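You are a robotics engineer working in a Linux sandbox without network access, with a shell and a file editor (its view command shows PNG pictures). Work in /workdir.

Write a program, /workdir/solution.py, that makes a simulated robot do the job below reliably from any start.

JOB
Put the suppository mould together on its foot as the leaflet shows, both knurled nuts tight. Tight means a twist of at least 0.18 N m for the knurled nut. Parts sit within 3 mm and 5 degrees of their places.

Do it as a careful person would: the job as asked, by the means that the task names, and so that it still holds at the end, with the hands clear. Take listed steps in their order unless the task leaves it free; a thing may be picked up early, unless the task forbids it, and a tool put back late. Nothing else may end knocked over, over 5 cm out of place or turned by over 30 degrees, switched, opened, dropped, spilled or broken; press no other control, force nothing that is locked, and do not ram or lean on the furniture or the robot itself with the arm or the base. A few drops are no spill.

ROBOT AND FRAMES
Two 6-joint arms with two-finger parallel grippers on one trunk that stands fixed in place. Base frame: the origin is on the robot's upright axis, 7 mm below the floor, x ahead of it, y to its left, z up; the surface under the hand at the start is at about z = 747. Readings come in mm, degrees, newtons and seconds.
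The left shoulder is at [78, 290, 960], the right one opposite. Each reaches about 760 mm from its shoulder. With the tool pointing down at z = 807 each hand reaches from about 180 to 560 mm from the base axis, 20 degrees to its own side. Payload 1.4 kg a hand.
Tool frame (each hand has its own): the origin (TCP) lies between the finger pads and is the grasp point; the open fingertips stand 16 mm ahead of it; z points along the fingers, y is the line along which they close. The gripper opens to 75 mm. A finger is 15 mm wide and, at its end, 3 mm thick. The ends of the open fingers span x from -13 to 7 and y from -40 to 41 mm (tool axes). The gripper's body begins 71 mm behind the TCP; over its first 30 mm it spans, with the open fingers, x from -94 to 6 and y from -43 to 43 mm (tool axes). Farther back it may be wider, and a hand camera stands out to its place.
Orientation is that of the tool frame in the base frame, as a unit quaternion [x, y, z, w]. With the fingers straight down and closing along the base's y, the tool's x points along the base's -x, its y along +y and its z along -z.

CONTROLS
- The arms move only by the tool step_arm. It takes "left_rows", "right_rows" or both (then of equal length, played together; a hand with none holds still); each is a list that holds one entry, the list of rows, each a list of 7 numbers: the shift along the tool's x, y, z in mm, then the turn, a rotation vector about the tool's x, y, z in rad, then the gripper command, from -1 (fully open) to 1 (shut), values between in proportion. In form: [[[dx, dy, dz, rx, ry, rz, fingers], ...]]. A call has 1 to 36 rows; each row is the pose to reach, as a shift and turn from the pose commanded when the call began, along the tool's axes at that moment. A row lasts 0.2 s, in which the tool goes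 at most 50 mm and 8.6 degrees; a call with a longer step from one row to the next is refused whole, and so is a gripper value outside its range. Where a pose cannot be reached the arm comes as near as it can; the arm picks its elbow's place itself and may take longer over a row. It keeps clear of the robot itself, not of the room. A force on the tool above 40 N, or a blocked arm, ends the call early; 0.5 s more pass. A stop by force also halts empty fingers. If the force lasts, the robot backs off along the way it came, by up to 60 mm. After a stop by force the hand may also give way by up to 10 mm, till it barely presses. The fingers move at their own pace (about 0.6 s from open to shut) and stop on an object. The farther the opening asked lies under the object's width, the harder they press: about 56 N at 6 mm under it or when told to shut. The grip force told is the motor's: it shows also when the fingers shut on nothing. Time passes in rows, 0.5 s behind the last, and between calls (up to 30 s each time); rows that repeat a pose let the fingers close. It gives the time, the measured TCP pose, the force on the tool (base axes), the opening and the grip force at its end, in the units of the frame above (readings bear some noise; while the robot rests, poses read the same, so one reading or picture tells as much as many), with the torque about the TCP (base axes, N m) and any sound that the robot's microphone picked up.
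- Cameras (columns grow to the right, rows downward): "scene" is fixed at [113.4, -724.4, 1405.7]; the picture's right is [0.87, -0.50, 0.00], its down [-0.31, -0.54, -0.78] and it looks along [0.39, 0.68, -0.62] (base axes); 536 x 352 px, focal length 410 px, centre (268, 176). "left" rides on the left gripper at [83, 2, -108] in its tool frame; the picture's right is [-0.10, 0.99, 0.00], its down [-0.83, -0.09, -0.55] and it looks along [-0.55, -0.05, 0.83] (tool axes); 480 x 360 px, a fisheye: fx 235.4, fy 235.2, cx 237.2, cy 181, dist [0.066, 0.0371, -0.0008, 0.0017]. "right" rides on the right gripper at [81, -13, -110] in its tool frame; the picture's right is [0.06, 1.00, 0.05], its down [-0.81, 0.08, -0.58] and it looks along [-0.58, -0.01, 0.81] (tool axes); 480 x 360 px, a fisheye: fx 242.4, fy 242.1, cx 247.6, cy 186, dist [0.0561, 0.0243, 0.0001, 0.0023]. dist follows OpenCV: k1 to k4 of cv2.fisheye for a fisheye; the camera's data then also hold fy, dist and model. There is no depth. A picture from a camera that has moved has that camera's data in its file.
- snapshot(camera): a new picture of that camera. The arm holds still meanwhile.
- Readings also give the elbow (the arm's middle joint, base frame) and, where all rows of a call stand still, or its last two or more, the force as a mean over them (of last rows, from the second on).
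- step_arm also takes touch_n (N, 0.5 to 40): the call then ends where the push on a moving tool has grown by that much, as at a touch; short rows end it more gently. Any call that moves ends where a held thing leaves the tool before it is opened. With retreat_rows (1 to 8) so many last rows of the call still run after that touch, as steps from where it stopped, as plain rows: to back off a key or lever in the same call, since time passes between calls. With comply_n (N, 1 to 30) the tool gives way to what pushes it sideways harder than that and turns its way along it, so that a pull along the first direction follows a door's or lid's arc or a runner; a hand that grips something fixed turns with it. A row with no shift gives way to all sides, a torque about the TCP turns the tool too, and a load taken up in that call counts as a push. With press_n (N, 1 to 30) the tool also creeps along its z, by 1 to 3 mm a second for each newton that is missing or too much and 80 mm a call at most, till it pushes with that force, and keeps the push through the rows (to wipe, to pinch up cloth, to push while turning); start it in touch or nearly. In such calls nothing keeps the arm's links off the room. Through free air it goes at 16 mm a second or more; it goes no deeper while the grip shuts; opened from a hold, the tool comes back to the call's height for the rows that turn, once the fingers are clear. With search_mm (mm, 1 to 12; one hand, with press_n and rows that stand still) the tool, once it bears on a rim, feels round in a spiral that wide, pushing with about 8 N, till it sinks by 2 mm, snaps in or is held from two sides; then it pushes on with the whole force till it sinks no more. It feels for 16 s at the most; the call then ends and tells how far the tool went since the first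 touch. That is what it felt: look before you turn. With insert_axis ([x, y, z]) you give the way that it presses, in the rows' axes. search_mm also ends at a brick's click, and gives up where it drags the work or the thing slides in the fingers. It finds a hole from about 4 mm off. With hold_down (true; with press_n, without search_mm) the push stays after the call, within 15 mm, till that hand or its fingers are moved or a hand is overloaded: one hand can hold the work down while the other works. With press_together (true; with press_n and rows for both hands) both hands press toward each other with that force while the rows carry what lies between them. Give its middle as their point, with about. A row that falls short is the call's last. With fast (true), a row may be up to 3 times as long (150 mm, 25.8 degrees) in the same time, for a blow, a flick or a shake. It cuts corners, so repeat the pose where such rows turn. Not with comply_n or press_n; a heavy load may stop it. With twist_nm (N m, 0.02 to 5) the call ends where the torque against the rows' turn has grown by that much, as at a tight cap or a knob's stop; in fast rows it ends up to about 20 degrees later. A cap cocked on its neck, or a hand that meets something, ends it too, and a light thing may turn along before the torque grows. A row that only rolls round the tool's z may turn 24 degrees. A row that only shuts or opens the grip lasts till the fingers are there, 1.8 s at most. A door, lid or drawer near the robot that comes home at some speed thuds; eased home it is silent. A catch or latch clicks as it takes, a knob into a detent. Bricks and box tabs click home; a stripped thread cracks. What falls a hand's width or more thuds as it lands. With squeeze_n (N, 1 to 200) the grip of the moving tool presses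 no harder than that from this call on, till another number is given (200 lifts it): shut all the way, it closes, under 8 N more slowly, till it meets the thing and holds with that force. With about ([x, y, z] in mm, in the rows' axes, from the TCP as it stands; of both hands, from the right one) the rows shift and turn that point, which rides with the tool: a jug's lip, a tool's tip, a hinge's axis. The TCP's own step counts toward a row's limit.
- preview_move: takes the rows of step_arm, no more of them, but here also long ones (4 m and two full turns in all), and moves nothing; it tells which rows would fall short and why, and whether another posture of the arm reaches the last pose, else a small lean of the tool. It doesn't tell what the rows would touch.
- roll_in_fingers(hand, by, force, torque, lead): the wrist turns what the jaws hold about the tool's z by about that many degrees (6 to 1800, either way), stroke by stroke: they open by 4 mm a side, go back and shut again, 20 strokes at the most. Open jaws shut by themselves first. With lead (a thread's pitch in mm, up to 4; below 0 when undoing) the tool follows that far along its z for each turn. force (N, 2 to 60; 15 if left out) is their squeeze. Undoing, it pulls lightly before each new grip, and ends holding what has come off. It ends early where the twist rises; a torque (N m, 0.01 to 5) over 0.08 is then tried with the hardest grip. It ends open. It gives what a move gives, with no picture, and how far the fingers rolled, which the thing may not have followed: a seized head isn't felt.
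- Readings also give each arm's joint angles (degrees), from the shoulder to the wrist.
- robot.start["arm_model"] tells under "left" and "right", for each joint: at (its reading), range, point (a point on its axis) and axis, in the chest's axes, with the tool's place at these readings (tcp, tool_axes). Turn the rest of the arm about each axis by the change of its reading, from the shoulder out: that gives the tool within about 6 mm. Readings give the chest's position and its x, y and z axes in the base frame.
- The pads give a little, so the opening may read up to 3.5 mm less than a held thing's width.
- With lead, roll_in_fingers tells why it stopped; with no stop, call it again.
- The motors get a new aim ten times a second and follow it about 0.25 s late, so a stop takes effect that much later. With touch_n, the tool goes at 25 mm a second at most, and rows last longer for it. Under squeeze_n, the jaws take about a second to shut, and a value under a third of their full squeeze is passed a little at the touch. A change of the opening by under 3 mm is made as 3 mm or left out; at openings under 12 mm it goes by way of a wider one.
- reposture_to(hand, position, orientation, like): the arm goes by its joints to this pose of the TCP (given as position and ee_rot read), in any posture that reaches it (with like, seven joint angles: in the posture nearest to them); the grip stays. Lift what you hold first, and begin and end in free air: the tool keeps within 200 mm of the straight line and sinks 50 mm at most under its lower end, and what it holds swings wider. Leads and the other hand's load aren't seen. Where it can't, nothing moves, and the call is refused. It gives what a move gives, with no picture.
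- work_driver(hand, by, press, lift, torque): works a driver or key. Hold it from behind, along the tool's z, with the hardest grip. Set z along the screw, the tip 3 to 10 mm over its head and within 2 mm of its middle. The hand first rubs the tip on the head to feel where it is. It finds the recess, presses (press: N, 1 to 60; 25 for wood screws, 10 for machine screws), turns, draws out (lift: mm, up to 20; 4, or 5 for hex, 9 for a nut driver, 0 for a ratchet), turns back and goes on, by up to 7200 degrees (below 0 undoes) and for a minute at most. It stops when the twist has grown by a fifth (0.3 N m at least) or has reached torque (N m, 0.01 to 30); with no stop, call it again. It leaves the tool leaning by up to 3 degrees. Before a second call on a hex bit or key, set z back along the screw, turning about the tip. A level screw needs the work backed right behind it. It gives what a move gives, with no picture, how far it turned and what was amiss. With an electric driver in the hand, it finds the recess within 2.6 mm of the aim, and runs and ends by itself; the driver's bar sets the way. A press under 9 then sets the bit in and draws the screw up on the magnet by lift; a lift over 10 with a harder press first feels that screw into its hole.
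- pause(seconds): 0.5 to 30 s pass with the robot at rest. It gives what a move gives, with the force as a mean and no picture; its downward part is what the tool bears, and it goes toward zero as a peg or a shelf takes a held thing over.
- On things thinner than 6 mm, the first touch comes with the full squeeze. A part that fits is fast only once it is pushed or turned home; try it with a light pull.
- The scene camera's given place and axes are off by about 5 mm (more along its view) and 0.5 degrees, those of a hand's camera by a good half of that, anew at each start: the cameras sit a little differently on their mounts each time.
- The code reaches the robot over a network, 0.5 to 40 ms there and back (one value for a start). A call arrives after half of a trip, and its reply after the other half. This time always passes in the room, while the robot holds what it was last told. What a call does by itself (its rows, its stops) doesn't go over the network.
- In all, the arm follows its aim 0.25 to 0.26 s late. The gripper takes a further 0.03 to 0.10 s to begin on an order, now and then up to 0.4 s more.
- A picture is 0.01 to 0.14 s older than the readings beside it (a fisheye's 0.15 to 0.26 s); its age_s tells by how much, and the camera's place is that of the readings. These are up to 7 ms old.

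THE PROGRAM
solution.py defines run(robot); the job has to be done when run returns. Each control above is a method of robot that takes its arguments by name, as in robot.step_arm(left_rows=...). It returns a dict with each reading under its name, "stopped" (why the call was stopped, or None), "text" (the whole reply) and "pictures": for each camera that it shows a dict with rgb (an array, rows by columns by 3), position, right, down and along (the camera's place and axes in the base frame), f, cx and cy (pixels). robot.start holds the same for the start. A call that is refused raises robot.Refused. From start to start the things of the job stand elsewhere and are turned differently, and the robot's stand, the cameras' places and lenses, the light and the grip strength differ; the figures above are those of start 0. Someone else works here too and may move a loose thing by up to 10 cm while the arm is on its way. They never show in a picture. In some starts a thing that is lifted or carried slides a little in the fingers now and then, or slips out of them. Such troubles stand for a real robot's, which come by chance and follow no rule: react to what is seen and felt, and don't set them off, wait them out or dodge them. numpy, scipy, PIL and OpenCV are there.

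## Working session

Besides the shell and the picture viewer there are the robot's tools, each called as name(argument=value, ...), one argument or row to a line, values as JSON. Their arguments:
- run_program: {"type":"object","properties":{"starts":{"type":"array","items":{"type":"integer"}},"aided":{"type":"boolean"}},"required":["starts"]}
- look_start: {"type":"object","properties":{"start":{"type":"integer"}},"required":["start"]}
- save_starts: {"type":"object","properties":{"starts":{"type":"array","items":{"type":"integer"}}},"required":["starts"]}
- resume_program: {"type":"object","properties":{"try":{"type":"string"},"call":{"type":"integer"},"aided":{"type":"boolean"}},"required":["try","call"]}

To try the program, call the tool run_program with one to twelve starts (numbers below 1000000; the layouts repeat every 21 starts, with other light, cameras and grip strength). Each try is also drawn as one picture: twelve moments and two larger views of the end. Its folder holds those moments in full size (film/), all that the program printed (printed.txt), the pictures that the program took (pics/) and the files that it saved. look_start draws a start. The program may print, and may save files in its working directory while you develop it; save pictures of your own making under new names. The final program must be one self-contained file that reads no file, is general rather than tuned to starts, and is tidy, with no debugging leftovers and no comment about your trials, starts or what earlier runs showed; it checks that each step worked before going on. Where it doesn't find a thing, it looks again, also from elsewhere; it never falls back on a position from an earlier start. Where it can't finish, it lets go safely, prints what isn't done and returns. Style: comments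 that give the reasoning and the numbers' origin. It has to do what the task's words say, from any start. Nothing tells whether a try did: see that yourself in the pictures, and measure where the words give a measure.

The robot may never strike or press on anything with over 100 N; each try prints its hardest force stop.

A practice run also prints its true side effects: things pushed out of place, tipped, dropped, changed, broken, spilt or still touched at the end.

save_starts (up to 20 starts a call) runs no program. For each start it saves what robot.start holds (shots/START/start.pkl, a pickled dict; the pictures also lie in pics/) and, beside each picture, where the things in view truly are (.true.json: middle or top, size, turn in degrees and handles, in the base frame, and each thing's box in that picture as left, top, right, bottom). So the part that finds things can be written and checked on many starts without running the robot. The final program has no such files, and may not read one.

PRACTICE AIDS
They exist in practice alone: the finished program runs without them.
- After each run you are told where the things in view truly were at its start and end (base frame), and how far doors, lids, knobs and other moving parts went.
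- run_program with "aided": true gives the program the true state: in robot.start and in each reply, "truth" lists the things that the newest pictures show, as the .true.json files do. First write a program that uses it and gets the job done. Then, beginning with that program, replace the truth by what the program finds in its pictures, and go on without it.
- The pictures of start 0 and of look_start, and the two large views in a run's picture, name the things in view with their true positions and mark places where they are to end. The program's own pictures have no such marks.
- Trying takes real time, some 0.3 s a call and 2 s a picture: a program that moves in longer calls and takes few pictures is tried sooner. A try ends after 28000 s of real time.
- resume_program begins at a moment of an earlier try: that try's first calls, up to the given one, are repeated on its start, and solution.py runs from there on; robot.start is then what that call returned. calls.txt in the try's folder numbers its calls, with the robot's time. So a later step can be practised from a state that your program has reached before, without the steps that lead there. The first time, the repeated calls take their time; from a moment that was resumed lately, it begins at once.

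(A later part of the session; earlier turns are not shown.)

```bash
cd /workdir && cat src/a_geom.py src/b_shapes.py src/c_parts.py
```

```text
"""Puts the suppository mould together: three plates, two guide pins, two knurled nuts and the lid.

The arms' readings are millimetres and degrees off, so everything is measured with the hand cameras:
models of the parts are laid on the edges in each picture, and one filter keeps the parts' poses
together with the arms' errors. The foot is first drawn to where a hand can stand upright over both
studs. Each step then goes by where the parts are now, so one that is moved, slides in the fingers
or falls is found again and taken anew.
"""
import functools
import heapq
import itertools
from types import SimpleNamespace

import cv2
import numpy as np
from scipy import ndimage
from scipy.linalg import block_diag
from scipy.spatial.transform import Rotation

# ----------------------------------------------------------------------------------------------
# Poses (4 x 4 matrices, mm and degrees) and the arms' kinematics
# ----------------------------------------------------------------------------------------------

X, Y, Z = np.eye(3)
DOWN = np.diag([-1.0, 1.0, -1.0])       # fingers straight down, closing along the base's y
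SIDE = {"left": 1.0, "right": -1.0}


def rot(vector):
    return Rotation.from_rotvec(vector).as_matrix()


def rotvec(R):
    return Rotation.from_matrix(R).as_rotvec()


def rx(deg):
    c, s = np.cos(np.radians(deg)), np.sin(np.radians(deg))
    return np.array([[1, 0, 0], [0, c, -s], [0, s, c]])


def ry(deg):
    c, s = np.cos(np.radians(deg)), np.sin(np.radians(deg))
    return np.array([[c, 0, s], [0, 1, 0], [-s, 0, c]])


def rz(deg):
    c, s = np.cos(np.radians(deg)), np.sin(np.radians(deg))
    return np.array([[c, -s, 0], [s, c, 0], [0, 0, 1]])


def pose(R=np.eye(3), p=(0, 0, 0)):
    T = np.eye(4)
    T[:3, :3], T[:3, 3] = R, p
    return T


def shift(v):
    return pose(p=v)


def inv(T):
    return pose(T[:3, :3].T, -T[:3, :3].T @ T[:3, 3])


def apply(T, points):
    return np.asarray(points, float) @ T[:3, :3].T + T[:3, 3]


def norm(v):
    return np.sqrt(np.sum(np.square(v), axis=-1))


def unit(v):
    return v / (norm(v)[..., None] + 1e-12)


def angle(R):
    return np.degrees(np.arccos(np.clip((np.trace(R[:3, :3]) - 1) / 2, -1, 1)))


def angle_between(a, b):
    return np.degrees(np.arccos(np.clip(unit(a) @ unit(b), -1, 1)))


def heading(v):
    return np.degrees(np.arctan2(v[1], v[0]))


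def wrap(deg, period=360.0):
    return (deg + period / 2) % period - period / 2


def turned_about(R, point):
    """The motion that turns by R about a fixed point."""
    return pose(R, point - R @ point)


def nudged(T, d):
    """T shifted by d[:3] and turned about its own origin by the rotation vector d[3:] (outer axes)."""
    return pose(rot(d[3:]) @ T[:3, :3], T[:3, 3] + d[:3])


def gap(T, U):
    """The d for which nudged(U, d) is T."""
    return np.r_[T[:3, 3] - U[:3, 3], rotvec(T[:3, :3] @ U[:3, :3].T)]


def aligned(a, b):
    """The smallest rotation that takes direction a to direction b."""
    return rot(unit(np.cross(a, b)) * np.radians(angle_between(a, b)))


# The links as robot.start["arm_model"] gives them. The last two axes meet, which makes the
# inverse kinematics closed-form. Angles here are those of the right arm; the left one is mirrored.
SHOULDER = {hand: np.array([60.0, 300.0 * side, 960.0]) for hand, side in SIDE.items()}
SHOULDER_OUT, UPPER_ARM, FOREARM, FOREARM_BEND, WRIST = 20.0, 264.0, 252.2, 103.76, 74.0
WRIST_TO_TCP = np.array([44.0, 0.0, 166.3])


def forward(hand, q):
    pitch = 90 - q[1] - q[2] - q[3]
    rises = np.radians([90 - q[1], FOREARM_BEND - q[1] - q[2], pitch])
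    links = np.array([UPPER_ARM, FOREARM, WRIST])
    wrist = SHOULDER[hand] + rz(q[0]) @ [SHOULDER_OUT + links @ np.cos(rises), 0, links @ np.sin(rises)]
    R = rz(q[0]) @ ry(-90 - pitch) @ DOWN @ rx(q[4] - 90) @ rz(q[5])
    return pose(R, wrist + R @ WRIST_TO_TCP)


def joints(hand, T):
    """The six joint angles for a tool pose, elbow up; None beyond the arm's length."""
    wrist = T[:3, 3] - T[:3, :3] @ WRIST_TO_TCP - SHOULDER[hand]
    swing = heading(wrist)
    x, _, z = (rz(-swing) @ T[:3, :3]).T
    pitch = np.arctan2(z[0], -z[2]) - np.pi / 2
    c, s = np.cos(pitch), np.sin(pitch)
    roll = np.arctan2(x[1] * (c * z[0] + s * z[2]) - z[1] * (c * x[0] + s * x[2]), s * x[0] - c * x[2])
    out, up = np.hypot(wrist[0], wrist[1]) - SHOULDER_OUT - WRIST * c, wrist[2] - WRIST * s
    span = np.hypot(out, up)
    cosine = (UPPER_ARM ** 2 + span ** 2 - FOREARM ** 2) / (2 * UPPER_ARM * span)
    if abs(cosine) > 1:
        return None
    rise = np.arctan2(up, out) + np.arccos(cosine)
    fall = np.arctan2(up - UPPER_ARM * np.sin(rise), out - UPPER_ARM * np.cos(rise))
    rise, fall, pitch, roll, side = np.degrees([rise, fall, pitch, roll, np.arcsin(min(max(z[1], -1), 1))])
    return np.array([swing, 90 - rise, FOREARM_BEND - 90 + rise - fall, 90 - FOREARM_BEND + fall - pitch,
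                     90 - side, roll])


def reading(reply, hand):
    """The tool's pose as the motors tell it."""
    return pose(Rotation.from_quat(reply[hand + "_ee_rot"]).as_matrix(), reply[hand + "_position"])


# ----------------------------------------------------------------------------------------------
# Shapes: solids that hide and obstruct, and the edges that a camera sees of them
# ----------------------------------------------------------------------------------------------

class Shape:
    """A thing as boxes and upright cylinders. Every edge sample has a point, a direction, the normals
    of the two faces that meet there, and a weight each as an outline and as a crease."""

    def __init__(self):
        self.boxes, self.cylinders, self.cones = [], [], []
        self.samples = np.zeros((0, 14))

    def edge(self, points, along, n1, n2, outline, crease):
        columns = [np.broadcast_to(np.asarray(v, float), points.shape) for v in (points, along, n1, n2)]
        if outline or crease:
            self.samples = np.vstack([self.samples, np.hstack(columns + [np.tile([outline, crease], (len(points), 1))])])
        return self

    def line(self, a, b, n1, n2, outline=1.0, crease=1.0, step=3.0):
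        a, b = np.array(a, float), np.array(b, float)
        n = max(2, int(norm(b - a) / step))
        return self.edge(a + np.outer((np.arange(n) + .5) / n, b - a), unit(b - a), n1, n2, outline, crease)

    def rectangle(self, hx, hy, z, face, outline=1.0, crease=1.0, wall=1.0):
        for s in (-1, 1):
            self.line((-hx, s * hy, z), (hx, s * hy, z), face * Z, wall * s * Y, outline, crease)
            self.line((s * hx, -hy, z), (s * hx, hy, z), face * Z, wall * s * X, outline, crease, step=2.0)
        return self

    def circle(self, x, y, z, r, face, outline=1.0, crease=1.0, wall=1.0, n=16):
        a = np.arange(n) * 2 * np.pi / n
        out = np.c_[np.cos(a), np.sin(a), 0 * a]
        return self.edge([x, y, z] + r * out, np.cross(Z, out), face * Z, wall * out, outline, crease)

    def box(self, hx, hy, z0, z1, top=(1.0, 1.0), bottom=(1.0, 0.0), upright=1.0):
        self.boxes.append((hx, hy, z0, z1))
        for sx, sy in itertools.product((-1, 1), repeat=2):
            self.line((sx * hx, sy * hy, z0), (sx * hx, sy * hy, z1), sx * X, sy * Y, upright, 0.0)
        return self.rectangle(hx, hy, z1, 1, *top).rectangle(hx, hy, z0, -1, *bottom)

    def cylinder(self, x, z0, z1, r0, r1=None, weight=1.0):
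        r1 = r0 if r1 is None else r1
        self.cylinders.append((x, z0, z1, min(r0, r1)))
        n = max(2, int((z1 - z0) / 1.5))
        for t in (np.arange(n) + .5) / n:
            self.cones.append((x, z0 + t * (z1 - z0), r0 + t * (r1 - r0), (r1 - r0) / (z1 - z0), weight))
        return self

    def hull(self):
        """Points along the solids' upper and lower rims, at most 12 mm apart."""
        points = [(x + r * np.cos(a), r * np.sin(a), z) for x, z0, z1, r in self.cylinders
                  for z in (z0, z1) for a in np.arange(8) * np.pi / 4]
        for hx, hy, z0, z1 in self.boxes:
            xs, ys = (np.linspace(-h, h, 2 + int(h / 6)) for h in (hx, hy))
            points += [(x, y, z) for x in xs for y in ys for z in (z0, z1) if abs(x) == hx or abs(y) == hy]
        return np.array(points)

    def edges(self, eye):
        """Points, directions and weights of the edges as seen from eye; weight 0 where they face away."""
        S = self.samples
        sight = eye - S[:, :3]
        faces = (np.sum(sight * S[:, 6:9], 1) > 0).astype(int) + (np.sum(sight * S[:, 9:12], 1) > 0)
        points, along, weights = [S[:, :3]], [S[:, 3:6]], [(faces == 1) * S[:, 12] + (faces == 2) * S[:, 13]]
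        if self.cones:
            x, z, r, slope, weight = np.array(self.cones).T
            towards = np.arctan2(eye[1], eye[0] - x)
            cosine = (r + slope * (eye[2] - z)) / (np.hypot(eye[0] - x, eye[1]) + 1e-9)
            for s in (-1, 1):
                a = towards + s * np.arccos(np.clip(cosine, -1, 1))
                out = np.c_[np.cos(a), np.sin(a), 0 * a]
                points.append(np.c_[x, 0 * x, z] + r[:, None] * out)
                along.append(unit(Z + slope[:, None] * out))
                weights.append(weight * (abs(cosine) < .9))
        return np.vstack(points), np.vstack(along), np.concatenate(weights)

    def hides(self, eye, points, grow):
        """Whether the solids, grown by so many mm, lie between eye and each point."""
        d = points - eye
        d = np.where(abs(d) < 1e-9, 1e-9, d)
        hidden = np.zeros(len(points), bool)
        for hx, hy, z0, z1 in self.boxes:
            a, b = (np.array([-hx, -hy, z0]) - grow - eye) / d, (np.array([hx, hy, z1]) + grow - eye) / d
            hidden |= np.maximum(np.minimum(a, b).max(1), 0) < np.minimum(np.maximum(a, b).min(1), 1)
        for x, z0, z1, r in self.cylinders:
            e = eye[:2] - [x, 0]
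            dd = np.sum(d[:, :2] ** 2, 1)
            mid = -(d[:, :2] @ e) / dd
            half = np.sqrt(np.maximum(mid ** 2 - (e @ e - (r + grow) ** 2) / dd, 0))
            a, b = (z0 - grow - eye[2]) / d[:, 2], (z1 + grow - eye[2]) / d[:, 2]
            enter, leave = np.maximum(mid - half, np.minimum(a, b)), np.minimum(mid + half, np.maximum(a, b))
            hidden |= np.maximum(enter, 0) < np.minimum(leave, 1)
        return hidden

    def distance(self, points):
        """How far each point lies outside the solids; negative inside."""
        beyond = [abs(points - (z0 + z1) / 2 * Z) - [hx, hy, (z1 - z0) / 2] for hx, hy, z0, z1 in self.boxes]
        beyond += [np.stack([np.hypot(points[..., 0] - x, points[..., 1]) - r,
                             abs(points[..., 2] - (z0 + z1) / 2) - (z1 - z0) / 2], -1) for x, z0, z1, r in self.cylinders]
        return np.min([norm(np.maximum(d, 0)) + np.minimum(d.max(-1), 0) for d in beyond], 0)
# The kit at its nominal size, measured in close pictures. All of it may be a few percent larger or
# smaller by one common factor, which is estimated along with the poses.
STUD_X, PIN_X = 78.0, 54.0              # the holes' distances from a plate's middle
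FOOT_TOP, STUD_TOP = 16.8, 67.6
PLATES = {"tip plate": 14.0, "barrel plate": 18.0, "pouring frame": 10.0}   # thickness, in the leaflet's order
*PLATE_LEVELS, STACK_TOP = FOOT_TOP + np.cumsum([0, *PLATES.values()])
PIN_SHAFT, PIN_LENGTH = 38.0, 51.5
NUT_HUB, NUT_HEIGHT = 16.8, 29.0
LID_PLUG, LID_HEIGHT = 6.0, 26.0
# In newtons, from how far the arm sags under them.
WEIGHTS = {"tip plate": 2.9, "barrel plate": 3.0, "pouring frame": 1.6, "nut": .8, "guide pin": .3, "lid": .2}


def standing(shape, R):
    """The pose in which a shape, turned by R, stands on the plane z = 0."""
    return pose(R, -Z * (shape.hull() @ R[2]).min())


class Kind:
    """A sort of part: its shape, points of known colour, and the ways in which it can lie (the usual one first)."""

    def __init__(self, name, shape, probes, ways, count=1):
        self.name, self.shape, self.count = name, shape, count
        self.probes = {colour: np.array(list(points), float) for colour, points in probes.items()}
        self.ways = [way if way.shape == (4, 4) else standing(shape, way) for way in ways]
        self.hull = shape.hull()
        self.middle = (self.hull.min(0) + self.hull.max(0)) / 2 * Z
        self.round, self.radius = not shape.boxes, norm(self.hull).max()

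    def way(self, T):
        """The number of the way of lying that is nearest to the pose T."""
        return int(np.argmax([-abs(way[2, 2] - T[2, 2]) if self.round else way[2, :3] @ T[2, :3] for way in self.ways]))

    def period(self, way):
        """After what turn about the vertical it looks the same again when it lies that way."""
        if self.round:
            return 1 if abs(way[2, 2]) > .9 else 360
        return 180


def plate_kind(name, colour, sides):
    """sides: how well the lower edges show; the polished walls mirror the mat."""
    top = PLATES[name]
    shape = Shape().box(92, 21.95, 0, top, bottom=(sides, 0.0), upright=sides)
    for s in (-1, 1):
        shape.circle(s * STUD_X, 0, top, 4.5, 1, wall=-1).circle(s * PIN_X, 0, top, 4.3, 1, wall=-1)
    if name == "pouring frame":
        shape.rectangle(42.25, 15.25, top, 1, wall=-1)
    return Kind(name, shape, {colour: itertools.product((-85, -45, 0, 45, 85), (-18, 18), [top])}, [np.eye(3)])


def foot_kind():
    shape = Shape().box(109.5, 42.1, 3.3, FOOT_TOP - .3, top=(1.0, 0.0))
    for x in (-STUD_X, STUD_X):
        shape.cylinder(x, FOOT_TOP, 56, 3.95, weight=.5).cylinder(x, 56, 66, 3.9)
        shape.circle(x, 0, STUD_TOP, 2.8, 1, crease=.5, n=12)
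    return Kind("foot", shape, {"dark": itertools.product((-100, -40, 40, 100), (-33, 0, 33), [12])}, [np.eye(4)])


def pin_kind():
    """The origin is at the tip, z runs to the head."""
    shape = Shape().cylinder(0, PIN_SHAFT, PIN_LENGTH, 7.85).cylinder(0, 5.5, PIN_SHAFT, 3.75, weight=.4)
    shape.cylinder(0, 0, 5.5, 1.9, 3.75, weight=.4).circle(0, 0, 0, 1.9, -1, .5, 0.0, n=8)
    shape.circle(0, 0, PIN_LENGTH, 7.6, 1, crease=0.0, n=24).circle(0, 0, PIN_SHAFT, 7.7, -1, crease=0.0, n=24)
    probes = {"dark": [(3, 0, 42), (-3, 0, 47), (0, 4, 45), (0, -4, 45)], "metal": [(0, 0, z) for z in (8, 15, 22)]}
    return Kind("guide pin", shape, probes, [pose(ry(83.2), 3.4 * Z), ry(180)], count=2)


def nut_kind():
    shape = Shape().cylinder(0, 0, NUT_HUB, 8.55, weight=.6).cylinder(0, NUT_HUB, NUT_HEIGHT - 1, 14.15, weight=.6)
    shape.circle(0, 0, NUT_HEIGHT, 13.0, 1, n=32).circle(0, 0, NUT_HEIGHT, 4.3, 1, wall=-1)
    shape.circle(0, 0, NUT_HUB, 14.1, -1, .6, 0.0, n=32).circle(0, 0, 0, 8.55, -1, .6, 0.0).circle(0, 0, 0, 4.3, -1, wall=-1)
    probes = {"brass": [rz(a) @ (r, 0, z) for r, z in ((11.5, 27), (11.5, 19), (6, 2)) for a in range(0, 360, 60)]}
    return Kind("nut", shape, probes, [np.eye(3), ry(90), ry(71.5), ry(180)], count=2)


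def lid_kind():
    shape = Shape().box(43.8, 18.85, LID_PLUG, 9, top=(1.0, 1.0), bottom=(0.0, 0.0), upright=0.0)
    shape.box(15.1, 5.45, 9, LID_HEIGHT, top=(.3, 0.0), bottom=(0.0, 0.0), upright=.3)
    return Kind("lid", shape, {"light": itertools.product((-39, 0, 39), (-14, 14), [9])}, [np.eye(4)])


def block_kind():
    """The block that the pins are kept in. It is no part of the mould, only something to keep clear of."""
    shape = Shape().box(45, 22.5, 0, 34, top=(1.0, .3), bottom=(1.0, .3))
    probes = {"bare": itertools.product((-40, 40), (-18, 18), (5, 29)), "light": [(0, 0, 34), (45, 0, 17), (0, 22, 17)]}
    return Kind("pin block", shape, probes, [np.eye(3), rx(90), ry(-90)])


KINDS = {kind.name: kind for kind in (
    foot_kind(), plate_kind("tip plate", "brass", .2), plate_kind("barrel plate", "light", 0.0),
    plate_kind("pouring frame", "blue", .3), block_kind(), lid_kind(), nut_kind(), pin_kind())}
```

```bash
cd /workdir && cat src/d_hand.py src/e_view.py
```

```text
# ----------------------------------------------------------------------------------------------
# The hand's own shape, in the tool frame
# ----------------------------------------------------------------------------------------------

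# Sections of a finger from its outline in the hand cameras: z, thickness, x of the back edge.
FINGER = np.array([[15.4, 2.8, -2], [9.6, 3.73, -9.5], [1.6, 5.21, -16.8], [-8.4, 6.78, -23.2], [-18.4, 10.03, -29.8],
                   [-33.4, 16.39, -40.1], [-48.4, 22.62, -51], [-59.4, 24.25, -60]])
FINGER_FRONT, FINGERTIP = 6.6, np.array([2.6, 0.0, 15.4])
PAD = np.array([2.0, 0.0, 11.0])        # the middle of the last centimetre of the pads, which does the holding
FULLY_OPEN = 75.0


def block_points(xs, ys, zs):
    """Points over the faces of a block, closer together than a stud could pass unnoticed."""
    points = np.array(list(itertools.product(*(np.linspace(a, b, 2 + int((b - a) / 12)) for a, b in (xs, ys, zs)))))
    return points[((points == points.min(0)) | (points == points.max(0))).any(1)]


HAND_BODY = [block_points((-94, 7), (-50, 50), (-100, -64)), block_points((-80, -8), (-36, 36), (-240, -100))]
HAND_CAMERA = [block_points((62, 102), (-30, 30), (-135, -95)), block_points((-10, 70), (-15, 15), (-160, -115))]


def finger_hulls(opening):
    """Point sets whose convex hulls make up the two fingers."""
    return [np.array([(x, side * (opening / 2 + y), z) for z, thick, back in FINGER[i:i + 2]
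                      for x, y in ((FINGER_FRONT, 0), (FINGER_FRONT, thick), (back, 0), (back, thick * .7))])
            for side in (-1, 1) for i in range(len(FINGER) - 1)]


@functools.cache
def finger_points(opening):
    """Points over the fingers. Their backs, which the camera sees only in part, are taken to run straight to the body's corner."""
    hulls = np.array(finger_hulls(opening))
    backs = [np.linspace((-17, side * opening / 2, 2), (-94, side * (opening / 2 + out), -64), 10)
             for side in (-1, 1) for out in (0, 20)]
    return np.unique(np.round(np.vstack([(hulls[:, :, None] + hulls[:, None, 1::2]).reshape(-1, 3) / 2, *backs]), 1), axis=0)


class FingerOutline:
    """The fingers' edges as their own camera sees them, in the manner of a Shape."""

    def __init__(self, opening):
        self.shape = Shape()
        z, thick, back = FINGER[1:].T
        for side in (-1, 1):
            lines = [np.c_[FINGER_FRONT + 0 * z, side * (opening / 2 + thick), z]]
            if opening > 40:
                lines.append(np.c_[back, side * opening / 2 + 0 * z, z][:-2])
            for line in lines:
                for a, b in zip(line, line[1:]):
                    self.shape.line(a, b, X, X, step=2.0)
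            self.shape.edge((FINGERTIP + side * (opening / 2 + 1.2) * Y)[None], Y, X, X, 4.0, 4.0)

    def edges(self, eye):
        return self.shape.samples[:, :3], self.shape.samples[:, 3:6], self.shape.samples[:, 12]

    def hides(self, eye, points, grow):
        return np.zeros(len(points), bool)


# ----------------------------------------------------------------------------------------------
# One picture of a hand camera: colours to find parts by, edges to measure them by
# ----------------------------------------------------------------------------------------------

GAMMA = 2.2     # a blurred edge lies at the steepest step of the light itself, not of the pixel values


def ramp(value, zero, one):
    return np.clip((value - zero) / (one - zero), 0, 1)


def colour_maps(rgb):
    """How well each pixel fits each colour, from 0 to 1. Colours are taken relative to the green
    mat in the same picture, which cancels the camera's cast and exposure."""
    r, g, b = np.log(cv2.GaussianBlur(rgb, (0, 0), .7) + 8).transpose(2, 0, 1)
    red, blue = r - g, b - g
    green = (red + blue < -.2) & (red < -.05) & (blue < -.02)
    red0, blue0, g0 = [np.median(c[green]) for c in (red, blue, g)] if green.sum() > 2000 else (-.22, -.22, 4.9)
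    red, blue, bright = red - red0, blue - blue0, g - g0
    paler = (red + blue) / -(red0 + blue0)      # 0 for the mat's green, about 1 for grey
    brass = np.maximum(ramp(red - blue, .24, .36) * ramp(red, .12, .2), ramp(red - blue, .45, .6))  # olive where it mirrors the mat
    azure = ramp(blue - red, .1, .2) * ramp(blue, .12, .2)
    bare = np.maximum.reduce([ramp(paler, .35, .6), brass, azure])
    grey = bare * (1 - brass) * ramp(blue - red, .3, .2)
    return {"mat": 1 - bare, "bare": bare, "brass": brass, "blue": azure, "light": grey * ramp(bright, -.3, -.1),
            "dark": grey * ramp(bright, -.2, -.4), "metal": np.maximum(ramp(paler, .2, .45), ramp(abs(bright), .15, .35))}


def sample(image, uv):
    flat = uv.reshape(-1, 2).astype(np.float32)
    padded = np.resize(flat, (len(flat) // 1024 + 1, 1024, 2))      # cv2.remap wants a picture-shaped map
    values = cv2.remap(image, padded, None, cv2.INTER_LINEAR, borderMode=cv2.BORDER_REPLICATE)
    return values.reshape(-1, *image.shape[2:])[:len(flat)].reshape(uv.shape[:-1] + image.shape[2:])


def scaled(T, scale):
    return pose(T[:3, :3] * scale, T[:3, 3])


class Outline:
    """The visible edge samples of a shape at some pose: pixels, normals, weights, and how each pixel
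    moves with the shape's shift (mm), its turn about its origin (rad) and the scale."""

    def __init__(self, view, shape, T, scale, others):
        eye = apply(inv(T), view.eye) / scale
        local, along, weight = shape.edges(eye)
        facing = (weight > 0) & ~shape.hides(eye, local, -.3)
        local, along, weight = local[facing], along[facing], weight[facing]
        points = apply(T, local * scale)
        shown = view.shows(points, scale, others)
        self.share = weight[shown].sum() / weight.sum()
        points, along, weight = points[shown], along[shown] @ T[:3, :3].T, weight[shown]
        self.uv = view.project(points)
        per_mm = np.stack([(view.project(points + .01 * axis) - self.uv) / .01 for axis in (X, Y, Z)], -1)
        tangent = np.einsum("nij,nj->ni", per_mm, along)
        self.weight = weight * np.minimum(norm(tangent) / 1.2, 1)     # crowded samples tell the same thing
        self.expected = self.weight * np.minimum(weight, 1)           # a faint edge may be missing altogether
        self.slack = np.maximum(1, .9 * view.lens["f"] / norm(points - view.eye))   # from close by, chamfers and glints count
        self.normal = unit(tangent) @ [[0, 1], [-1, 0]]
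        lever = (points - T[:3, 3])[:, None]
        self.motion = np.dstack([per_mm, np.cross(lever, per_mm), np.sum(lever * per_mm, -1) / scale])
        self.across = np.einsum("ni,nij->nj", self.normal, self.motion)


class View:
    def __init__(self, picture, hand, state):
        self.lens, self.hand, self.state = picture, hand, state
        rgb = picture["rgb"].astype(np.float32)
        light = (rgb / 128) ** GAMMA / GAMMA
        channels = [light.mean(2), light[..., 0] - light[..., 1], .8 * (light[..., 2] - light[..., 1])]
        self.image = cv2.GaussianBlur(np.dstack(channels), (0, 0), .6)
        self.colours = {name: (255 * values).astype(np.uint8) for name, values in colour_maps(rgb).items()}
        self.clear = np.pad(np.ones(np.array(rgb.shape[:2]) - 6, np.float32), 3)
        self.camera = np.eye(4)

    @property
    def eye(self):
        return self.camera[:3, 3]

    def project(self, points):
        x, y, z = np.moveaxis((points - self.eye) @ self.camera[:3, :3], -1, 0)
        r = np.sqrt(x * x + y * y) + 1e-9
        theta, k, lens = np.arctan2(r, z), self.lens["dist"], self.lens
        t = theta * theta
        d = theta * (1 + t * (k[0] + t * (k[1] + t * (k[2] + t * k[3])))) / r
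        return np.stack([lens["cx"] + lens["f"] * x * d, lens["cy"] + lens["fy"] * y * d], -1)

    def cover(self, hulls, margin):
        """Leaves out the pixels of these convex point sets, and a margin of pixels round them."""
        for hull in hulls:
            hull = (hull[:, None] + hull[None]).reshape(-1, 3) / 2 if len(hull) < 10 else hull
            hull = hull[unit(hull - self.eye) @ self.camera[:3, 2] > .1]
            if len(hull):
                outline = cv2.convexHull(np.round(self.project(hull)).astype(np.int32))
                cv2.fillConvexPoly(self.clear, outline, 0)
                cv2.polylines(self.clear, [outline], True, 0, 2 * margin)

    def shows(self, points, scale=1.0, others=()):
        """Whether each point is in the picture and behind neither a hand nor one of the other (shape, pose)."""
        shown = sample(self.clear, self.project(points)) > .5
        for shape, T in others:
            back = inv(T)
            shown &= ~shape.hides(apply(back, self.eye) / scale, apply(back, points) / scale, 1.0)
        return shown

    def colour(self, name, points):
        """The colour's fit at each point, and whether the point is clear of the hands."""
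        uv = self.project(points)
        return sample(self.colours[name], uv) / 255, sample(self.clear, uv)

    def edge_maps(self):
        """For eight directions, how much of an edge facing that way is near each pixel."""
        gx, gy = (cv2.Sobel(self.image, -1, *d) / 8 for d in ((1, 0), (0, 1)))
        level = cv2.blur(self.image[..., 0], (5, 5)) * GAMMA + .03
        xx, xy, yy = (cv2.GaussianBlur(np.sum(p, 2) / level, (0, 0), .7) for p in (gx * gx, gx * gy, gy * gy))
        facing = [(xx - yy) * float(np.cos(2 * a)) + 2 * xy * float(np.sin(2 * a)) for a in np.arange(8) * np.pi / 8]
        return np.array([cv2.GaussianBlur(ramp(np.sqrt(np.maximum(f, 0)), .015, .09), (0, 0), 1.0) for f in facing], np.float16)

    def search(self, outline, spread, reach):
        """The change of pose, among those that the covariance spread allows and that move the outline
        by at most reach pixels, which lays it best on the picture's edges."""
        values, vectors = np.linalg.eigh(spread)
        root = vectors * np.sqrt(np.maximum(values, 0))
        motion = outline.motion @ root
        values, vectors = np.linalg.eigh(np.einsum("n,nij,nik->jk", outline.weight / outline.weight.sum(), motion, motion))
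        pixels = np.sqrt(np.maximum(values, 1e-9))
        step = 1.5
        if 3 * pixels.max() < 2 * step:
            return np.zeros(7)
        while np.prod(2 * (np.minimum(3 * pixels, reach) // step) + 1) > 12000:
            step *= 1.1
        counts = (np.minimum(3 * pixels, reach) // step).astype(int)
        grid = (np.indices(2 * counts + 1).reshape(7, -1).T - counts) * step / pixels
        few = slice(None, None, 1 + len(motion) // 90)
        uv = outline.uv[few] + np.tensordot(grid, motion[few] @ vectors, (1, 2))
        u, v = np.moveaxis(np.clip(uv + .5, 0, np.array(self.clear.shape[::-1]) - 1).astype(int), -1, 0)
        facing = np.round(heading(outline.normal[few].T) / 22.5).astype(int) % 8
        found = np.where(self.clear[v, u] > 0, self.edge_maps[facing, v, u], .25)
        score = found @ outline.weight[few] / outline.weight[few].sum() - .004 * np.sum(grid ** 2, 1)
        return root @ vectors @ grid[score.argmax()]

    def match(self, outline, reach):
        """For each sample: the offset along its normal to a clear edge within reach pixels, and that edge's strength."""
        offsets = np.arange(-reach - 1, reach + 1.01, .5)
        uv = outline.uv[:, None] + outline.normal[:, None] * offsets[:, None]
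        beside = .8 * outline.normal[:, None, ::-1] * [1, -1]
        lines = sample(self.image, np.stack([uv - beside, uv, uv + beside]))
        profile = lines.mean(0)
        slope = norm(profile[:, 2:] - profile[:, :-2])
        parallel = norm(lines[2] - lines[0])[:, 1:-1] < 1.1 * slope        # to within 35 degrees
        strength = parallel * slope / np.sqrt(cv2.blur(profile[..., 0], (7, 1))[:, 1:-1] * GAMMA + .03)
        a, b, c, strength, offsets = slope[:, :-2], slope[:, 1:-1], slope[:, 2:], strength[:, 1:-1], offsets[2:-2]
        strength = strength * ((b >= a) & (b > c) & (strength > .035))
        best = np.arange(len(b)), np.argmax(np.sqrt(strength) * np.exp(-(offsets / reach) ** 2), 1)
        between = np.clip(.25 * (a - c)[best] / np.minimum((a - 2 * b + c)[best], -1e-6), -.25, .25)
        return offsets[best[1]] + between, np.minimum(strength[best] / .12, 1)

    def fit(self, shape, T, scale, spread, others=(), reach=25):
        """Lays a shape's edges on the picture's, starting from T and scale, whose covariance is spread.
        None if too little of it is in sight."""
        outline = Outline(self, shape, T, scale, others)
        if outline.weight.sum() < 6:
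            return None
        change = self.search(outline, spread, reach)
        for window in (4, 3, 3, 2, 2):
            outline = Outline(self, shape, nudged(T, change[:6]), scale + change[6], others)
            if outline.weight.sum() < 6:
                return None
            offset, strength = self.match(outline, window + round(outline.slack.mean() - 1))
            weight = outline.weight * strength / (1 + (4 * offset / window / outline.slack) ** 2) ** 2 / outline.slack
            weight = weight / .3 ** 2 / (2 + weight.sum() / 60)    # the samples share part of their error
            information = outline.across.T @ (outline.across * weight[:, None])
            pull = outline.across.T @ (weight * offset) + information @ change
            change = spread @ np.linalg.solve(np.eye(7) + information @ spread, pull)
        support = np.average((strength > 0) * ramp(abs(offset) / outline.slack, 1.2, .6), weights=outline.expected)
        return SimpleNamespace(T=nudged(T, change[:6]), scale=scale + change[6], information=information, pull=pull,
                               support=support, share=outline.share, size=outline.weight.sum(),
                               surprise=np.sqrt(max(change @ (pull - information @ change), 0)))

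    def likeness(self, kind, T, scale, others=()):
        """How well the colours at a pose are those of that kind of part."""
        fits = []
        for name, points in kind.probes.items():
            points = apply(T, points * scale)
            fits += list(self.colour(name, points)[0][self.shows(points, scale, others)])
        return np.mean(fits) if fits else 1.0

    def candidates(self, kind, way, spots, scale):
        """The poses, with the part's middle at one of the spots on the table and lying that way, in
        which it has its own colour and mat all round; the best first."""
        base = scaled(way, scale)
        base[:3, 3] = way[2, 3] * scale * Z - (base[:3, :3] @ kind.middle) * [1, 1, 0]
        hull = apply(base, kind.hull)
        name, first = next(iter(kind.probes.items()))
        first = apply(base, first)
        tops = spots + first[:, 2].mean() * Z
        uv, mm_per_pixel = self.project(tops), norm(tops - self.eye) / self.lens["f"]
        near = mm_per_pixel < 2.4
        for colour, within in ((name, norm(first[:, :2]).min() + 3), ("mat", np.ptp(hull, axis=0).min() + 25)):
            distance = cv2.distanceTransform((self.colours[colour] * self.clear < 128).astype(np.uint8), cv2.DIST_L2, 3)
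            near &= sample(distance, uv) * mm_per_pixel < within
        turns = np.array([rz(a) for a in np.arange(0, kind.period(way), min(480 / norm(hull[:, :2]).max(), 20))])
        spot, turn = (a.ravel() for a in np.meshgrid(np.flatnonzero(near), np.arange(len(turns))))
        score = np.zeros(len(spot))

        def placed(points):
            return spots[spot, None] + (points @ turns.transpose(0, 2, 1))[turn]

        for name, points in [(name, first[[0, -1]])] + [(n, apply(base, p)) for n, p in kind.probes.items()]:
            fits, clear = self.colour(name, placed(points))
            fits = np.mean(fits * clear + .5 * (1 - clear), 1)
            spot, turn, score = (a[fits > .55] for a in (spot, turn, score + fits / (1 + len(kind.probes))))
        # Of two points just outside the part, one on the table and one level with its top, one is
        # seen against the mat from wherever the camera looks.
        outward = np.array([rz(a)[0] for a in range(0, 360, 30)])
        half = np.ptp(hull, axis=0) / 2 + 6
        ring = half * outward / abs(outward).max(1, keepdims=True)
        low, high = (fits * clear + .5 * (1 - clear) for fits, clear in
                     (self.colour("mat", placed(ring + z * Z)) for z in (0, min(hull[:, 2].max(), 2 * first[:, 2].max()))))
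        round_it = np.maximum(low, high).mean(1)
        score = (score + round_it) * (round_it > .55)
        found = []
        alike = .8 if kind.name == "nut" and len(turns) > 1 else -2     # a nut on its side is a blob: several turns are tried
        while len(found) < (kind.count + 2) * (3 if alike > 0 else 1) and score.any():
            i = score.argmax()
            found.append(pose(turns[turn[i]], spots[spot[i]]) @ pose(way[:3, :3], base[:3, 3]))
            score[(norm(spots[spot] - spots[spot[i]]) < 25) & (turns[turn, 0] @ turns[turn[i], 0] > alike)] = 0
        return found
```

```bash
cd /workdir && cat src/f_world.py
```

```text
# ----------------------------------------------------------------------------------------------
# What is where: one Kalman filter over the parts' poses and the errors in the arms' readings
# ----------------------------------------------------------------------------------------------

# An arm's hidden errors (degrees, mm): mean and spread over many bundle adjustments of its pictures.
ARM_ERRORS = {"zero": ([0] * 6, [.4, .7, .6, 2.0, 1.6, 2.0]),          # the joints' zero points
              "stand": ([0, 0, 0, 0, -.5, 0], [8, 3, 3, .3, .5, .3]),  # shift and turn of the shoulder
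              "mount": ([0] * 6, [2.8, 2.8, 2.8, .3, .3, .3]),         # shift and turn of the camera
              "drift": ([0] * 6, [.18, .1, .1, .15, .15, .15])}        # backlash and flex; they change as the arm moves
MIDPLANE = shift([0, .5, 0])            # the fingers meet half a millimetre beside the TCP
PLATFORM = (172, 435, 895)              # front, sides and top of the robot's own platform
# Its top in strips, narrow enough to stay convex in a fisheye.
PLATFORM_TOP = [np.array(list(itertools.product((0, PLATFORM[0] - 4), (y, y + 58), [PLATFORM[2] - 5])), float)
                for y in range(-PLATFORM[1], PLATFORM[1], 58)]
# How a plate lies with one end or one side on a pin, a nut or the foot.
SLANTS = [ry(side * a) for side in (-1, 1) for a in (4, 8, 13, 19)] + [rx(side * a) for side in (-1, 1) for a in (12, 25, 40)]


class Part:
    """One thing of the kit. Its pose T is relative to its holder: "table", a hand or the foot; None if lost."""

    def __init__(self, kind, slot):
        self.kind, self.name, self.slot = kind, kind.name, slot
        self.holder, self.T, self.grip = None, np.eye(4), None


class World:
    def __init__(self, arms):
        self.arms = arms
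        self.x, self.spread = np.zeros(0), np.zeros(0)
        self.scale_slot, self.table_slot = self.reserve([1.0], [.04]), self.reserve([741.0], [7.0])
        self.arm_slots = {hand: {name: self.reserve(*e) for name, e in ARM_ERRORS.items()} for hand in SIDE}
        self.parts = [Part(kind, self.reserve([0] * 6, [0] * 6)) for kind in KINDS.values() for _ in range(kind.count)]
        self.P = np.diag(self.spread ** 2)
        self.foot = self.parts[0]
        self.state = arms.state()
        self.mounts = {}
        for hand in SIDE:
            picture = arms.robot.start["pictures"][hand]
            axes = Rotation.from_matrix(np.c_[picture["right"], picture["down"], picture["along"]]).as_matrix()
            self.mounts[hand] = inv(reading(arms.robot.start, hand) @ MIDPLANE) @ pose(axes, picture["position"])

    def reserve(self, mean, spread):
        self.x, self.spread = np.r_[self.x, mean], np.r_[self.spread, spread]
        return np.arange(len(self.x) - len(mean), len(self.x))

    def named(self, name):
        return [part for part in self.parts if part.name == name]

    @property
    def scale(self):
        return self.x[self.scale_slot[0]]

    @property
    def table(self):
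        return self.x[self.table_slot[0]]

    # ---- frames ------------------------------------------------------------------------------

    def error(self, hand, name):
        return self.x[self.arm_slots[hand][name]]

    def stand(self, hand):
        e = self.error(hand, "stand")
        return shift(e[:3]) @ turned_about(rot(np.radians(e[3:])), SHOULDER[hand])

    def joint_error(self, hand):
        return self.error(hand, "zero") + self.error(hand, "drift")

    def tool(self, hand, q=None):
        """Where the tool truly is, now or at the joint readings q."""
        q = self.state[hand].q if q is None else q
        return self.stand(hand) @ forward(hand, q + self.joint_error(hand)) @ MIDPLANE

    def posture(self, hand, T):
        """The joint readings at which the tool truly is at T; None beyond the arm's length."""
        q = joints(hand, inv(self.stand(hand)) @ T @ inv(MIDPLANE))
        return None if q is None else q - self.joint_error(hand)

    def camera(self, hand):
        e = self.error(hand, "mount")
        return self.tool(hand) @ nudged(self.mounts[hand], np.r_[e[:3], np.radians(e[3:])])

    def frame(self, holder):
        if isinstance(holder, Part):
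            return self.frame(holder.holder) @ nudged(holder.T, self.x[holder.slot])
        return self.tool(holder) if holder in SIDE else shift(self.table * Z)

    def hull(self, part, T=None):
        return apply(self.frame(part) if T is None else T, part.kind.hull * self.scale)

    def middle(self, part):
        return apply(self.frame(part), part.kind.middle * self.scale)

    def mould(self):
        return [part for part in self.parts if self.foot in (part, part.holder)]

    def distance(self, part, points):
        return part.kind.shape.distance(apply(inv(self.frame(part)), points) / self.scale) * self.scale

    def slots_of(self, holder):
        if isinstance(holder, Part):
            return np.r_[holder.slot, self.slots_of(holder.holder)]
        return np.concatenate(list(self.arm_slots[holder].values())) if holder in SIDE else self.table_slot

    def sensitivity(self, frame, holder):
        """How frame(holder) shifts and turns with each entry of the state."""
        T, J = frame(holder), np.zeros((6, len(self.x)))
        for i in self.slots_of(holder):
            self.x[i] += 1e-4
            J[:, i] = gap(frame(holder), T) / 1e-4
            self.x[i] -= 1e-4
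        return J

    # ---- changes -----------------------------------------------------------------------------

    def follow(self, state):
        """Takes over the arms' readings. What is known of the drift fades over some 15 degrees of motion."""
        for hand in SIDE:
            moved, slot = norm(state[hand].q - self.state[hand].q), self.arm_slots[hand]["drift"]
            kept = np.exp(-moved / 15 - .1 * min(moved, 1))
            self.x[slot] *= kept
            self.P[slot] *= kept
            self.P[:, slot] *= kept
            self.P[slot, slot] += (1 - kept ** 2) * self.spread[slot] ** 2
        self.state = state

    def put(self, part, holder, T, mm, degrees, pivot=None):
        """Notes that a part is now held by holder at about T (base frame)."""
        part.holder, part.T, self.x[part.slot] = holder, inv(self.frame(holder)) @ T, 0
        self.P[part.slot], self.P[:, part.slot] = 0, 0
        self.doubt(part, mm, degrees, pivot)

    def doubt(self, part, mm, degrees, pivot=None):
        """Notes that a part may have shifted and turned so much, along and about its holder's axes."""
        pivot = apply(part.T, part.kind.middle) if pivot is None else pivot
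        spread = np.diag(np.r_[np.broadcast_to(mm, 3), np.radians(np.broadcast_to(degrees, 3))])
        spread[:3, 3:] = np.cross(spread[3:, 3:], part.T[:3, 3] - pivot).T
        self.P[np.ix_(part.slot, part.slot)] += spread @ spread.T

    def resting(self, kind, T):
        """The pose on the table below T, in the nearest of the ways in which that kind of part can lie."""
        way = kind.ways[kind.way(T)]
        level = 2 if abs(way[2, 2]) < .9 else 0
        R = rz(heading(T[:3, level]) - heading(way[:3, level])) @ way[:3, :3]
        origin = apply(T, kind.middle * self.scale) - R @ kind.middle * self.scale
        return pose(R, [*origin[:2], self.table + way[2, 3] * self.scale])

    def lay(self, part, T, mm, degrees):
        """Notes that a part lies on the table at about T."""
        T = self.resting(part.kind, T)
        self.put(part, "table", T, [mm, mm, .15], [.05, .05, degrees if part.kind.period(T) > 1 else 0])

    def lose(self, part):
        """Notes that a part is gone. Its pose still tells where to begin the search."""
        part.T, part.holder = inv(self.frame("table")) @ self.frame(part), None

    def unsettle(self, part, mm, degrees):
        """Notes that a part may have slid so far on whatever it lies on."""
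        self.doubt(part, [mm, mm, 0], [0, 0, degrees if part.kind.period(part.T) > 1 else 0])

    def jolt(self, part):
        """Notes that a part may have slid in the fingers, stuck on its way down, or been brushed aside."""
        if part.holder in SIDE:
            self.doubt(part, [4, .3, 4], [1, 8, 1], PAD)
        elif part.holder == "table":
            self.unsettle(part, 5, 10)
        elif part.name not in PLATES or part is self.mould()[-1]:
            self.doubt(part, [.5, .5, 4], [1.5, 1.5, .3])

    # ---- looking -----------------------------------------------------------------------------

    def others(self, part):
        return [(p.kind.shape, self.frame(p)) for p in self.parts if p.holder and p is not part]

    def relative(self, view, holder):
        """How a frame as seen from the view's camera, and the scale, change with each entry of the state."""
        G = np.vstack([self.sensitivity(self.frame, holder) - view.sensitivity, np.eye(len(self.x))[self.scale_slot]])
        G[:3] -= np.cross(view.sensitivity[3:].T, self.frame(holder)[:3, 3] - view.eye).T
        return G

    def absorb(self, fit):
        PG = self.P @ fit.G.T
        gain = PG @ np.linalg.inv(np.eye(7) + fit.information @ fit.G @ PG)
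        self.x += gain @ fit.pull
        self.P -= gain @ fit.information @ PG.T
        self.P = (self.P + self.P.T) / 2
        self.fold()

    def fold(self):
        for part in self.parts:
            part.T, self.x[part.slot] = nudged(part.T, self.x[part.slot]), 0

    def examine(self, view, part, reach=25):
        """The fit of a part where it is believed to be, with a verdict from 0 to 1 on whether it is there."""
        view.camera = self.camera(view.hand)
        others, G = self.others(part), self.relative(view, part)
        fit = view.fit(part.kind.shape, self.frame(part), self.scale, G @ self.P @ G.T, others, reach)
        if fit:
            likeness = view.likeness(part.kind, fit.T, fit.scale, others)
            fit.G, fit.verdict = G, fit.support * ramp(likeness, .1, .6) * ramp(fit.surprise, 12, 6)
        return fit

    def view(self, hand, picture):
        view = View(picture, hand, self.state)
        self.stage(view)
        for h, arm in self.state.items():
            hulls = finger_hulls(arm.opening) + HAND_BODY + (HAND_CAMERA if h != hand else [])
            view.cover([apply(self.tool(h), hull) for hull in hulls], 3)
        view.cover(PLATFORM_TOP, 1)
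        return view

    def stage(self, view):
        self.follow(view.state)
        view.camera, view.sensitivity = self.camera(view.hand), self.sensitivity(self.camera, view.hand)

    def measure_mount(self, hand, picture):
        """The open fingers are in every picture, and they tell how the camera sits on its bracket."""
        view = View(picture, hand, self.state)
        self.stage(view)
        G = self.relative(view, hand)
        G[6] = 0                # the fingers do not share the kit's scale
        fit = view.fit(FingerOutline(self.state[hand].opening), self.tool(hand), 1.0, G @ self.P @ G.T)
        fit.G = G
        if fit.support > .5:
            self.absorb(fit)
        return fit.support > .5

    def track(self, view):
        """Refines all that the view shows. The clearest fits go first and narrow the search for the rest.
        view.seen gets the parts found in their places, view.missed the near ones that should have been."""
        self.stage(view)
        view.seen, view.missed = {}, {}
        view.fits = {}  #DEV
        for needed in (.88, .56):
            for part in self.parts:
                fit = part.holder and part not in view.seen and self.examine(view, part)
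                view.fits[part] = fit or view.fits.get(part)  #DEV
                if not fit or fit.share < .28 and fit.size < 40:
                    continue
                near = norm(fit.T[:3, 3] - view.eye) < 300
                if near and needed < .8 and fit.verdict < .8:
                    fit = self.reconsider(view, part, fit)
                    view.fits[part] = fit  #DEV
                if fit.verdict > needed - .06 * part.kind.round:
                    self.absorb(fit)
                    view.seen[part] = fit
                elif near and needed < .8 and fit.share > .45:
                    view.missed[part] = fit
        if self.foot in view.missed and any(part in view.seen for part in self.mould()):
            view.seen[self.foot] = view.missed.pop(self.foot)
        view.camera = self.camera(view.hand)

    def reconsider(self, view, part, poor):
        """A poor fit is given up for a clearly better one nearby."""
        P = self.P.copy()
        self.jolt(part)
        fit = self.examine(view, part)
        if fit and fit.verdict > max(poor.verdict + .15, .7) and fit.size > .7 * poor.size:
            note("  jolted", part.name, poor.verdict, fit.verdict, gap(fit.T, self.frame(part)) * [1, 1, 1, 57, 57, 57])  #DEV
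            return fit
        self.P = P
        return poor

    def vacated(self, view, part):
        """Whether the view shows plain mat where a missed part was."""
        points = apply(self.frame(part), next(iter(part.kind.probes.values())) * self.scale)
        return view.missed[part].support < .45 and np.mean(np.prod(view.colour("mat", points), 0)) > .5

    def prop(self, part, T):
        self.put(part, "table", T, [8, 8, 3], 5)

    def slanted(self, view, part, flat):
        """A flat fit is given up for a clearly better one in which the part has fallen partly onto something."""
        best = flat
        for R in SLANTS if flat.verdict < .92 else ():
            T = self.resting(part.kind, flat.T) @ pose(R)
            sight = view.eye - T[:3, 3]
            fit = SimpleNamespace(T=shift((self.table - self.hull(part, T)[:, 2].min()) * sight / sight[2]) @ T)
            for reach in (10, 4):
                self.prop(part, fit.T)
                if not (fit := self.examine(view, part, reach)):
                    break
            if fit and fit.verdict > max(best.verdict, flat.verdict + .08, .8) and angle_between(fit.T[:3, 2], Z) > 3:
                best = fit
        return best

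    def sightings(self, view, part, needed):
        """The fits of a lost part anywhere on the table, away from the parts that are known."""
        self.stage(view)
        kind, last, fits = part.kind, part.T, []
        step = 3 if kind.round else 5
        spots = np.mgrid[130:900:step, -800:700:step, 0:1].reshape(3, -1).T + self.table * Z
        spots = spots[norm(spots - view.eye) < 600]
        for other in self.parts:
            if other.holder == "table":
                near = np.flatnonzero(abs(spots[:, 1] - other.T[1, 3]) < other.kind.radius + 15)
                spots = np.delete(spots, near[self.distance(other, spots[near] + 8 * Z) < 3], 0)
        for T in [self.frame(part)] + [T for way in kind.ways for T in view.candidates(kind, way, spots, self.scale)]:
            self.lay(part, T, 100, 20)
            fits.append(self.examine(view, part, reach=8))
        fits = sorted(filter(None, fits), key=lambda fit: -fit.verdict)
        if part.grip and not kind.round:
            fits[:2] = [self.slanted(view, part, fit) for fit in fits[:2] if fit.verdict > .1]
        for fit in fits:
            fit.view, fit.camera = view, view.camera
            fit.merit = fit.size * (fit.verdict - needed + .05) * (1 if kind.way(fit.T) else 1.5)
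        part.holder, part.T = None, last
        return [fit for fit in fits if fit.verdict > needed and (fit.share > .7 or fit.share > .4 and fit.size > 50)]

    def discover(self, views, parts, needed=.75):
        """Looks for lost parts in these views; the clearest sighting of each counts."""
        for name in KINDS:
            lost = [part for part in parts if part.name == name and not part.holder]
            found = [fit for view in views for fit in self.sightings(view, lost[0], needed)] if lost else []
            while lost and found:
                best = max(found, key=lambda fit: fit.merit)
                middle = apply(best.T, KINDS[name].middle)
                found = [fit for fit in found if norm(apply(fit.T, KINDS[name].middle) - middle) > 22]
                part = min(lost, key=lambda p: norm(p.T[:2, 3] - best.T[:2, 3]))
                turn = 180 * (part is self.foot and best.T[:3, 0] @ part.T[:3, 0] < 0)    # its ends keep their names
                self.stage(best.view)
                self.lay(part, best.T @ pose(rz(turn)), 100, 20)
                if angle_between(best.T[:3, 2], part.T[:3, 2]) > 3:
                    self.prop(part, best.T)
                fit = self.examine(best.view, part, reach=8)
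                if fit and fit.verdict > needed - .05:
                    self.absorb(fit)
                    best.view.seen[part] = fit
                    lost.remove(part)
                else:
                    part.holder = None

    def calibrate(self, views):
        """The first estimate. The readings are degrees off, too far for the filter to begin from, so the
        large parts are found in each view by itself, and the arms' errors are adjusted till the views agree."""
        seen = []
        for part in self.parts[:4]:
            fits = [max(found, key=lambda fit: fit.merit) for view in views if (found := self.sightings(view, part, .75))]
            groups = [[f for f in fits if norm(f.T[:3, 3] - fit.T[:3, 3]) < 70] for fit in fits]
            group = max(groups, key=lambda g: sum(fit.merit for fit in g), default=[])
            seen += [(part, fit) for fit in sorted(group, key=lambda fit: fit.merit)]
        for part, fit in seen:
            self.lay(part, fit.T, 100, 20)
        free = np.flatnonzero(np.diag(self.P))
        drift = np.concatenate([slots["drift"] for slots in self.arm_slots.values()])
        prior, mean = np.linalg.inv(self.P[np.ix_(free, free)]), self.x[free]
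        for tolerance in (3000, 1000, 300, 100, 30, 20):
            H, b = prior.copy(), prior @ (mean - self.x[free])
            for part, fit in seen:
                self.stage(fit.view)
                T, G = fit.view.camera @ inv(fit.camera) @ fit.T, self.relative(fit.view, part)
                if T[:3, 0] @ self.frame(part)[:3, 0] < 0:
                    T = T @ pose(rz(180))
                error = np.r_[gap(T, self.frame(part)), fit.scale - self.scale]
                turn = block_diag(*[fit.view.camera[:3, :3] @ fit.camera[:3, :3].T] * 2, 1)
                W = turn @ fit.information @ turn.T
                W = np.linalg.solve(np.eye(7) + W @ (G[:, drift] * self.spread[drift] ** 2) @ G[:, drift].T, W)
                W /= 1 + error @ W @ error / tolerance
                G[:, drift] = 0
                H += G[:, free].T @ W @ G[:, free]
                b += G[:, free].T @ W @ error
            self.x[free] += np.linalg.solve(H, b)
        # The same pictures go through the filter next, so most of the certainty is given back.
        self.P[np.ix_(free, free)] = np.linalg.inv(prior + (H - prior) / 20)
        self.fold()
```

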